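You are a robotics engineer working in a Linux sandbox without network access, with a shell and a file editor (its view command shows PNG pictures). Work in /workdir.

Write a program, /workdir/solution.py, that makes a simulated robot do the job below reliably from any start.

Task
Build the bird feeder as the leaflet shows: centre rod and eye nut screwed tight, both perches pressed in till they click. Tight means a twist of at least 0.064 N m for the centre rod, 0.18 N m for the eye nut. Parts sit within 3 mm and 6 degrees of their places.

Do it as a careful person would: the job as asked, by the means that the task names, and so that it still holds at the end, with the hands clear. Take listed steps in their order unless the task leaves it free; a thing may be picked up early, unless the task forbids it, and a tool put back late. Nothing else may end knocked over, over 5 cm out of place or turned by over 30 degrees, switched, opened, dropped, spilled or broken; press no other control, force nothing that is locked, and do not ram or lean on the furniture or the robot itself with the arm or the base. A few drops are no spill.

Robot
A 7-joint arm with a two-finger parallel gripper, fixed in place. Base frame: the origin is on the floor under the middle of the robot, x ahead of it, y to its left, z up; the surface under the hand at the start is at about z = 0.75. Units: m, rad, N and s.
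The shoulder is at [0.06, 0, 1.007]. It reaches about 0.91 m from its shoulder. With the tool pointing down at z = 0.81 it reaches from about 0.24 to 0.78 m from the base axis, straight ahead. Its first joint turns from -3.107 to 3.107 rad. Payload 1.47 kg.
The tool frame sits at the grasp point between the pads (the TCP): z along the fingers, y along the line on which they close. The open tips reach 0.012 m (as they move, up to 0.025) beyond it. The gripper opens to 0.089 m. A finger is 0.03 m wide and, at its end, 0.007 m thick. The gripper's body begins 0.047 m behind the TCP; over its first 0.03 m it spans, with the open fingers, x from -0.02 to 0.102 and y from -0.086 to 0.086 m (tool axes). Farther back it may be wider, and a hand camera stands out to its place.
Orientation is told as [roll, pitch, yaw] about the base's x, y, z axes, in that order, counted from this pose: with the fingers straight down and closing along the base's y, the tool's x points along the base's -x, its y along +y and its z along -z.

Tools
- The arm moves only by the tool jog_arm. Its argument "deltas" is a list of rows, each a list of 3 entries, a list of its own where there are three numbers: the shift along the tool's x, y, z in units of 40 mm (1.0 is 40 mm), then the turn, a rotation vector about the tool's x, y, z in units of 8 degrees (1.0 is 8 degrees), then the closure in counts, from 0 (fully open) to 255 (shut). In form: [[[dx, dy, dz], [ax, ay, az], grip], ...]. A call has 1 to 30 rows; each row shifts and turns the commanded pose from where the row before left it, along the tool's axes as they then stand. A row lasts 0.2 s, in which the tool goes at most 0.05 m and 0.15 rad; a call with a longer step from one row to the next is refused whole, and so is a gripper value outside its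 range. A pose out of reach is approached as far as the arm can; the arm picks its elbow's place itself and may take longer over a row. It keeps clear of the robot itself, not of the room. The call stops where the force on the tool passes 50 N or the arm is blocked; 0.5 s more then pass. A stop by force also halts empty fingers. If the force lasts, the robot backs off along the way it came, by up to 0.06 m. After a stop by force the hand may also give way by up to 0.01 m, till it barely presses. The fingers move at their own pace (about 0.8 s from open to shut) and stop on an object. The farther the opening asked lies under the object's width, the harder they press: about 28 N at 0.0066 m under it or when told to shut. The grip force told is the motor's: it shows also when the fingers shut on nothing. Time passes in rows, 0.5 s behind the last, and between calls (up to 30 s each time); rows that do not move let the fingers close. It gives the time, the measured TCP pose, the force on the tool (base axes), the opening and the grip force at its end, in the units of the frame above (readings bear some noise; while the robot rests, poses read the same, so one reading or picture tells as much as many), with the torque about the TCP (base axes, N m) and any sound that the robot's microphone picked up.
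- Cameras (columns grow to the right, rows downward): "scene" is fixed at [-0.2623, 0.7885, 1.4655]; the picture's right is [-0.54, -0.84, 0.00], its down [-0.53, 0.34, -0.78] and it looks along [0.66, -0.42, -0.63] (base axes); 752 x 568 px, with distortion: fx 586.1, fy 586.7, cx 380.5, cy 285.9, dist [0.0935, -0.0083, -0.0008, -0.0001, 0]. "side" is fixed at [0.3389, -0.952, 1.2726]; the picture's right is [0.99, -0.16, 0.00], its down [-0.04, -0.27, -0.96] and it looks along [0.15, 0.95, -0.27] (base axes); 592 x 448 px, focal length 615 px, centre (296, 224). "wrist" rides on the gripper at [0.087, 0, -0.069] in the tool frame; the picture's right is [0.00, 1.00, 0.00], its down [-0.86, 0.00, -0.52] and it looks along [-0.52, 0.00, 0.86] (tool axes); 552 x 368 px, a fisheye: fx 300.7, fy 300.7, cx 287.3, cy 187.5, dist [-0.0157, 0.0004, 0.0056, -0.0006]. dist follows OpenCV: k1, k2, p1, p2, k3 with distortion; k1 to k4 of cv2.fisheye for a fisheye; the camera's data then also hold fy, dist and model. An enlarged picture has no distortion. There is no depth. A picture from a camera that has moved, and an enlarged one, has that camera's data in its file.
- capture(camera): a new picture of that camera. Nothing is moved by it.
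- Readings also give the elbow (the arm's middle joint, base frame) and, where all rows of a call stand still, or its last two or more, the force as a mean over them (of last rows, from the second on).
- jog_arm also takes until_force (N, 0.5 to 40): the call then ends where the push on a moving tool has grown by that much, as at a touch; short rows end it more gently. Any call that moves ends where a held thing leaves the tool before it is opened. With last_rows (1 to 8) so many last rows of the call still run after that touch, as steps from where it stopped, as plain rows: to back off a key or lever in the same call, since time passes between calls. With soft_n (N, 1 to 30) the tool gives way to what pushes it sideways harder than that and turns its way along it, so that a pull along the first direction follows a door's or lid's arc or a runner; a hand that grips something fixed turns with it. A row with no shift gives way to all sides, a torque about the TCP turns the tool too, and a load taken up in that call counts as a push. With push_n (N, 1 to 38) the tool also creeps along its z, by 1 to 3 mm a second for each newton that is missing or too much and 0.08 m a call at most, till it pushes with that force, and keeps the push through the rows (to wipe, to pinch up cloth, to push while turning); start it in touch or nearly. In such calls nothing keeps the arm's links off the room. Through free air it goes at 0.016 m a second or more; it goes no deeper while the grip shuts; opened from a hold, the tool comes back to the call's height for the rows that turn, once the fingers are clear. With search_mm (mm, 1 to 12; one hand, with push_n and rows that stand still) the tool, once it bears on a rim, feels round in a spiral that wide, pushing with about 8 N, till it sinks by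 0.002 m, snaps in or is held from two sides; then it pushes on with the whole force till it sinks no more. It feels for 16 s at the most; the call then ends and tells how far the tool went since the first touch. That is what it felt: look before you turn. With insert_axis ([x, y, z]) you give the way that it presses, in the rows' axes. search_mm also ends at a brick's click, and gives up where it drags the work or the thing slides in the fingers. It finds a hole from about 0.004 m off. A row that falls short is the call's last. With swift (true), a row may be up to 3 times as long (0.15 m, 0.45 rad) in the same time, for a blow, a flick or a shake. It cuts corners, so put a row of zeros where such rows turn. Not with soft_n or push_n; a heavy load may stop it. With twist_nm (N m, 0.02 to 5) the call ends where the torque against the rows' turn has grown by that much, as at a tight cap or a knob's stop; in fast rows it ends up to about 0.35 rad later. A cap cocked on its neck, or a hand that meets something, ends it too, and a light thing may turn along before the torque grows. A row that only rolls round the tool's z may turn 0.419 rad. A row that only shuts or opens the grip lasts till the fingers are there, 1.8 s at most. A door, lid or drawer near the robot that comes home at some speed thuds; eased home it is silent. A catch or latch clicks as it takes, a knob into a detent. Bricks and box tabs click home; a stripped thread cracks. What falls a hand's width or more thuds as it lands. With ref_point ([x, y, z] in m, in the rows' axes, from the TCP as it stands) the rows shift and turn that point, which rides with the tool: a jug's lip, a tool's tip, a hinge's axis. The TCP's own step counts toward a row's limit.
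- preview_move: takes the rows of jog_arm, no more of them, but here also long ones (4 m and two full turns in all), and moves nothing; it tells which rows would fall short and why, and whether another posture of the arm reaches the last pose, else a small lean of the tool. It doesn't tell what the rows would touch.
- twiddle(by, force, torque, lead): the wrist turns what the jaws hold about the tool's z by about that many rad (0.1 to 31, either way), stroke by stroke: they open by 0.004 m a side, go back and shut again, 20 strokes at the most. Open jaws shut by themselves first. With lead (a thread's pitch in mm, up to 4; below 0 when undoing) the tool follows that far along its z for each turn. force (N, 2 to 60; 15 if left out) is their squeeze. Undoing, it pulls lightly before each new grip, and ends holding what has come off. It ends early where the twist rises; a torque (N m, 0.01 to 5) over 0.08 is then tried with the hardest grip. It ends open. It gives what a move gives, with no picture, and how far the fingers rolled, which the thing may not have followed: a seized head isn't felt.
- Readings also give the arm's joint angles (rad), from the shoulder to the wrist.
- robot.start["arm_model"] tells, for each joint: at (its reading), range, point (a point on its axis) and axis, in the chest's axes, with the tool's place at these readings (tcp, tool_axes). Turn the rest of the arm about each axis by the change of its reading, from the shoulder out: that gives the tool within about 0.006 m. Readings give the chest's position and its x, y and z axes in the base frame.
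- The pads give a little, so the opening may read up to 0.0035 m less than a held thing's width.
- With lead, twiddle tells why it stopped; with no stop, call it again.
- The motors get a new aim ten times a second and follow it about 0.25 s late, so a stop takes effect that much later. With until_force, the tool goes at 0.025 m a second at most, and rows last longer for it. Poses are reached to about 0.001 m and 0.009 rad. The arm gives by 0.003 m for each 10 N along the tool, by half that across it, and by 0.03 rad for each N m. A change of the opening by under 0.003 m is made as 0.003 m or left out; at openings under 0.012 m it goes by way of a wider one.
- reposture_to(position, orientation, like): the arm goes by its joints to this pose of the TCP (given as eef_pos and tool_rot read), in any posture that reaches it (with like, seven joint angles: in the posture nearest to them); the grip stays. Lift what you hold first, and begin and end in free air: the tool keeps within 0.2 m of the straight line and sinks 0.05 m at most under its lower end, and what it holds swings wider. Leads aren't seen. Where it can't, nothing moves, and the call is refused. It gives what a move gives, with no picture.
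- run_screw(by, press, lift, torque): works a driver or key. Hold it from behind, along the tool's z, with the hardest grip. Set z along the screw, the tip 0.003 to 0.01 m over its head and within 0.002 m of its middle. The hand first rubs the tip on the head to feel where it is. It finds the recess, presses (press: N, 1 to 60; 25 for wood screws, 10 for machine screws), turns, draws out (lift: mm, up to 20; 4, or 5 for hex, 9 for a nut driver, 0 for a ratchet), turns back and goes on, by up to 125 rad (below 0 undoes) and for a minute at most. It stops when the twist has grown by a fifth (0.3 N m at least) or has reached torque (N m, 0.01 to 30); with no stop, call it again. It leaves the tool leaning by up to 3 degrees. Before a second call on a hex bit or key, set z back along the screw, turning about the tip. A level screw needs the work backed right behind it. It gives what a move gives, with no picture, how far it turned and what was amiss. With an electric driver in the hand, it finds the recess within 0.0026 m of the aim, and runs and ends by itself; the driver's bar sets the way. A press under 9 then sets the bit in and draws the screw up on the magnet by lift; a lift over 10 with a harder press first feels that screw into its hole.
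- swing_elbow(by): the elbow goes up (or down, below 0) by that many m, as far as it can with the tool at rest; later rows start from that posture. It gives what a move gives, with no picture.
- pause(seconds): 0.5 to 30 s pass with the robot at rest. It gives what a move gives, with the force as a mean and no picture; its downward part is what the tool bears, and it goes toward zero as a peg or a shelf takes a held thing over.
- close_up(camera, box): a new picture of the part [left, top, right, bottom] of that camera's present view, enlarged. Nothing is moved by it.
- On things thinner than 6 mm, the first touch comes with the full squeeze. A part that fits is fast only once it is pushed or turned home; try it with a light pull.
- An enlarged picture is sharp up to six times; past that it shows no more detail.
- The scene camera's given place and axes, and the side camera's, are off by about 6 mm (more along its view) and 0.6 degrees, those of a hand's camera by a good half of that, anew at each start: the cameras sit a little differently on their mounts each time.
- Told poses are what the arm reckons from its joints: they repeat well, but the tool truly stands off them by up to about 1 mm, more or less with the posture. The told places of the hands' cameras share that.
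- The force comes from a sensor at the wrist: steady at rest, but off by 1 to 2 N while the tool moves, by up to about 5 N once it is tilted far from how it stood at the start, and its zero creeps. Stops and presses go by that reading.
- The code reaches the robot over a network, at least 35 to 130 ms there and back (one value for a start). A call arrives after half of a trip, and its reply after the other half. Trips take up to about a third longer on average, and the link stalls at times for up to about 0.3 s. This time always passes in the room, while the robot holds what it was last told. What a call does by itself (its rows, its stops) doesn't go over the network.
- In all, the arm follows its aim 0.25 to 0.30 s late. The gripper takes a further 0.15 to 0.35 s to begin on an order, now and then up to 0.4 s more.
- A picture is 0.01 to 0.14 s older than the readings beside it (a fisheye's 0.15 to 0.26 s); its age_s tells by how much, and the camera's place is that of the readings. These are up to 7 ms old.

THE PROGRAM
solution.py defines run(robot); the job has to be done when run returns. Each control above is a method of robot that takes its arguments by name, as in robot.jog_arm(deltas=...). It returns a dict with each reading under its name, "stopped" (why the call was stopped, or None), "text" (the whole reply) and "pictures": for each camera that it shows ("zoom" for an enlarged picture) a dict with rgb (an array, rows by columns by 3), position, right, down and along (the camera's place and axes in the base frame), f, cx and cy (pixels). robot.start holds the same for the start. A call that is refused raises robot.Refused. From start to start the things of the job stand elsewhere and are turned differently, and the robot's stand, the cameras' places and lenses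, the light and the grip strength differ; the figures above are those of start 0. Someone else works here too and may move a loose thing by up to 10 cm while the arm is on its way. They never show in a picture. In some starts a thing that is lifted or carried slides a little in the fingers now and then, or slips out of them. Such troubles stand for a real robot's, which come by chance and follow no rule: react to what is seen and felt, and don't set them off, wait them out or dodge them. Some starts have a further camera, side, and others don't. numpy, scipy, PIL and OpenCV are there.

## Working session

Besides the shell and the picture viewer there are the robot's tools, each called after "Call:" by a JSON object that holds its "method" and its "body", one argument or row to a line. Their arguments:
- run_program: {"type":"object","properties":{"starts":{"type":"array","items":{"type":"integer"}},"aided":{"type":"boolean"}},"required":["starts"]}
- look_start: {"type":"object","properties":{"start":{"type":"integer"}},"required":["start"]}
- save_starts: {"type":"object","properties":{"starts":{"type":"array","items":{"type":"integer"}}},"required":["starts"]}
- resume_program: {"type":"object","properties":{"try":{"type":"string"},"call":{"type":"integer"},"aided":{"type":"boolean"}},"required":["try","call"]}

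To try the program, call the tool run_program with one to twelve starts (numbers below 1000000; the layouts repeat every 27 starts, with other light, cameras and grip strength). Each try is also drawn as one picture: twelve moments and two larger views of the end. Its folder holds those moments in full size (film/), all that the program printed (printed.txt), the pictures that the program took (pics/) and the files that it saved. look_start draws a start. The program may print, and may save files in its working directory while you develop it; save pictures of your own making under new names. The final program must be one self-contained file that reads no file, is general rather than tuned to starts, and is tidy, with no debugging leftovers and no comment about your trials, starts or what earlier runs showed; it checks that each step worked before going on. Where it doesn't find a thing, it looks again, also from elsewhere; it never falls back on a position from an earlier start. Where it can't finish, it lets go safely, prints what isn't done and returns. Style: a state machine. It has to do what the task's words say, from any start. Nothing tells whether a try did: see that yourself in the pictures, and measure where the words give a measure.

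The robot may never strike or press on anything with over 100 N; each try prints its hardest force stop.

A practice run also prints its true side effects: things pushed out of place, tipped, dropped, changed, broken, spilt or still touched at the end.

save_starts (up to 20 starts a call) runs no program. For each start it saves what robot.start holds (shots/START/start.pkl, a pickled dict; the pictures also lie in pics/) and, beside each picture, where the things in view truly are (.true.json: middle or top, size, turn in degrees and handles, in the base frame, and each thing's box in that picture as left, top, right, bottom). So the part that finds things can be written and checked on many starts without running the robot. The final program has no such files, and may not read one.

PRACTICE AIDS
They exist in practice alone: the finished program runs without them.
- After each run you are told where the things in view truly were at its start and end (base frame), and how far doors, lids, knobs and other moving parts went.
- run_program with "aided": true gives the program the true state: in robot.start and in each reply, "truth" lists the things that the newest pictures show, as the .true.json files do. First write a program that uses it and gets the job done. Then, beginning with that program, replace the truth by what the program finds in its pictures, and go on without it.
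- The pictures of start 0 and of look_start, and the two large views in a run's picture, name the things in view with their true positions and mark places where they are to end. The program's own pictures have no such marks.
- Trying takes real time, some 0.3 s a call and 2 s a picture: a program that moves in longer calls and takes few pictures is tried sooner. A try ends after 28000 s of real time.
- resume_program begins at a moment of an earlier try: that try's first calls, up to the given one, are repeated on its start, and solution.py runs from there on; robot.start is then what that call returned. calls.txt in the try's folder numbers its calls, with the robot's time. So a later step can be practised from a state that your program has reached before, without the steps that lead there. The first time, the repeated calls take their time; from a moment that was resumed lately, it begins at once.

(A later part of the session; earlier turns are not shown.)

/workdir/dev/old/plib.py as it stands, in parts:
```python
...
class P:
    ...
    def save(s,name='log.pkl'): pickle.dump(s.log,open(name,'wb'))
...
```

```bash
cd /workdir/runs; python3 - <<'E'
from PIL import Image, ImageDraw
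import glob
runs=sorted(glob.glob('053_start*'))+sorted(glob.glob('054_start*'))
W,H=480,360
sheet=Image.new('RGB',(4*W,3*H))
for i,r in enumerate(runs):
    f=sorted(glob.glob(r+'/film/*'))
    if i==0: print(f)
    im=Image.open(r+'/film.png').convert('RGB').crop((640+20,600,1280-20,1000)).resize((W,H))
    ImageDraw.Draw(im).text((5,5),r,fill=(255,255,255))
    sheet.paste(im,((i%4)*W,(i//4)*H))
sheet.save('/tmp/ends.png')
E
grep -n -i "stop\|force" 054_start8119/calls.txt | head; cat 054_start8119/printed.txt
```

```text
['053_start8105/film/00_0s.png', '053_start8105/film/01_38s.png', '053_start8105/film/02_75s.png', '053_start8105/film/03_149s.png', '053_start8105/film/04_211s.png', '053_start8105/film/05_294s.png', '053_start8105/film/06_452s.png', '053_start8105/film/07_620s.png', '053_start8105/film/08_810s.png', '053_start8105/film/09_949s.png', '053_start8105/film/10_1111s.png', '053_start8105/film/11_1292s.png']
Centre rod: tight at 0.13 N m.
First perch: it has clicked.
Second perch: it has clicked.
Eye nut: tight at 0.25 N m.
The bird feeder is built.
```

View /tmp/ends.png

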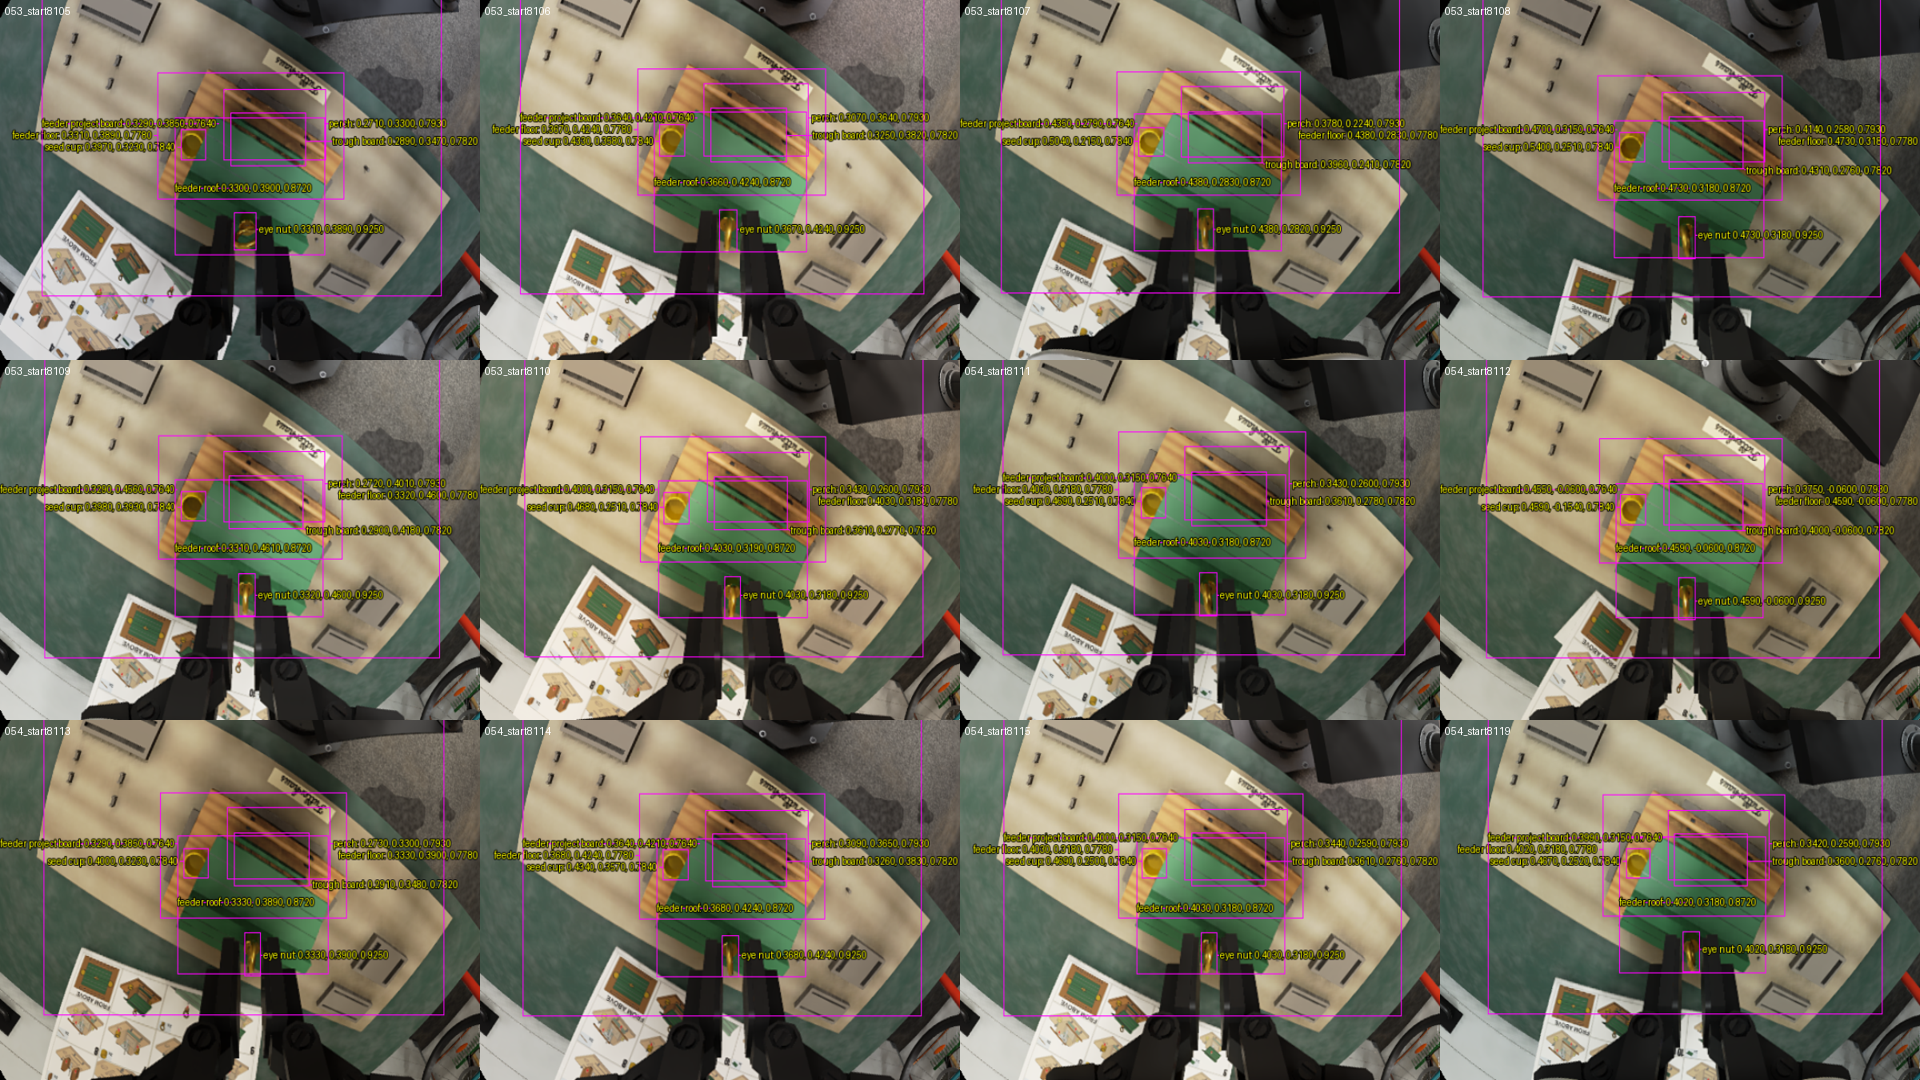

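```bash
cd /workdir/runs; grep -c "slipped" 053_*/printed.txt 054_*/printed.txt; grep -h "slipped" 053_*/printed.txt 054_*/printed.txt | sort | uniq -c; grep -h "tight at" 053_*/printed.txt 054_*/printed.txt | sort | uniq -c; grep -h "perch" 053_*/printed.txt 054_*/printed.txt | sort | uniq -c
```

```text
053_start8105/printed.txt:0
053_start8106/printed.txt:2
053_start8107/printed.txt:2
053_start8108/printed.txt:1
053_start8109/printed.txt:0
053_start8110/printed.txt:1
054_start8111/printed.txt:0
054_start8112/printed.txt:2
054_start8113/printed.txt:0
054_start8114/printed.txt:0
054_start8115/printed.txt:0
054_start8119/printed.txt:0
      1 Centre rod: it slipped out of the fingers.
      4 Eye nut: it slipped out of the fingers.
      1 First gable wall: it slipped out of the fingers.
      1 Second pane: it slipped out of the fingers.
      1 Seed wedge: it slipped out of the fingers.
      2 Centre rod: tight at 0.13 N m.
      5 Centre rod: tight at 0.14 N m.
      1 Centre rod: tight at 0.15 N m.
      2 Centre rod: tight at 0.16 N m.
      1 Centre rod: tight at 0.17 N m.
      1 Centre rod: tight at 0.18 N m.
      2 Eye nut: tight at 0.25 N m.
      2 Eye nut: tight at 0.26 N m.
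      2 Eye nut: tight at 0.27 N m.
      3 Eye nut: tight at 0.28 N m.
      2 Eye nut: tight at 0.29 N m.
      1 Eye nut: tight at 0.34 N m.
     12 First perch: it has clicked.
     12 Second perch: it has clicked.
```

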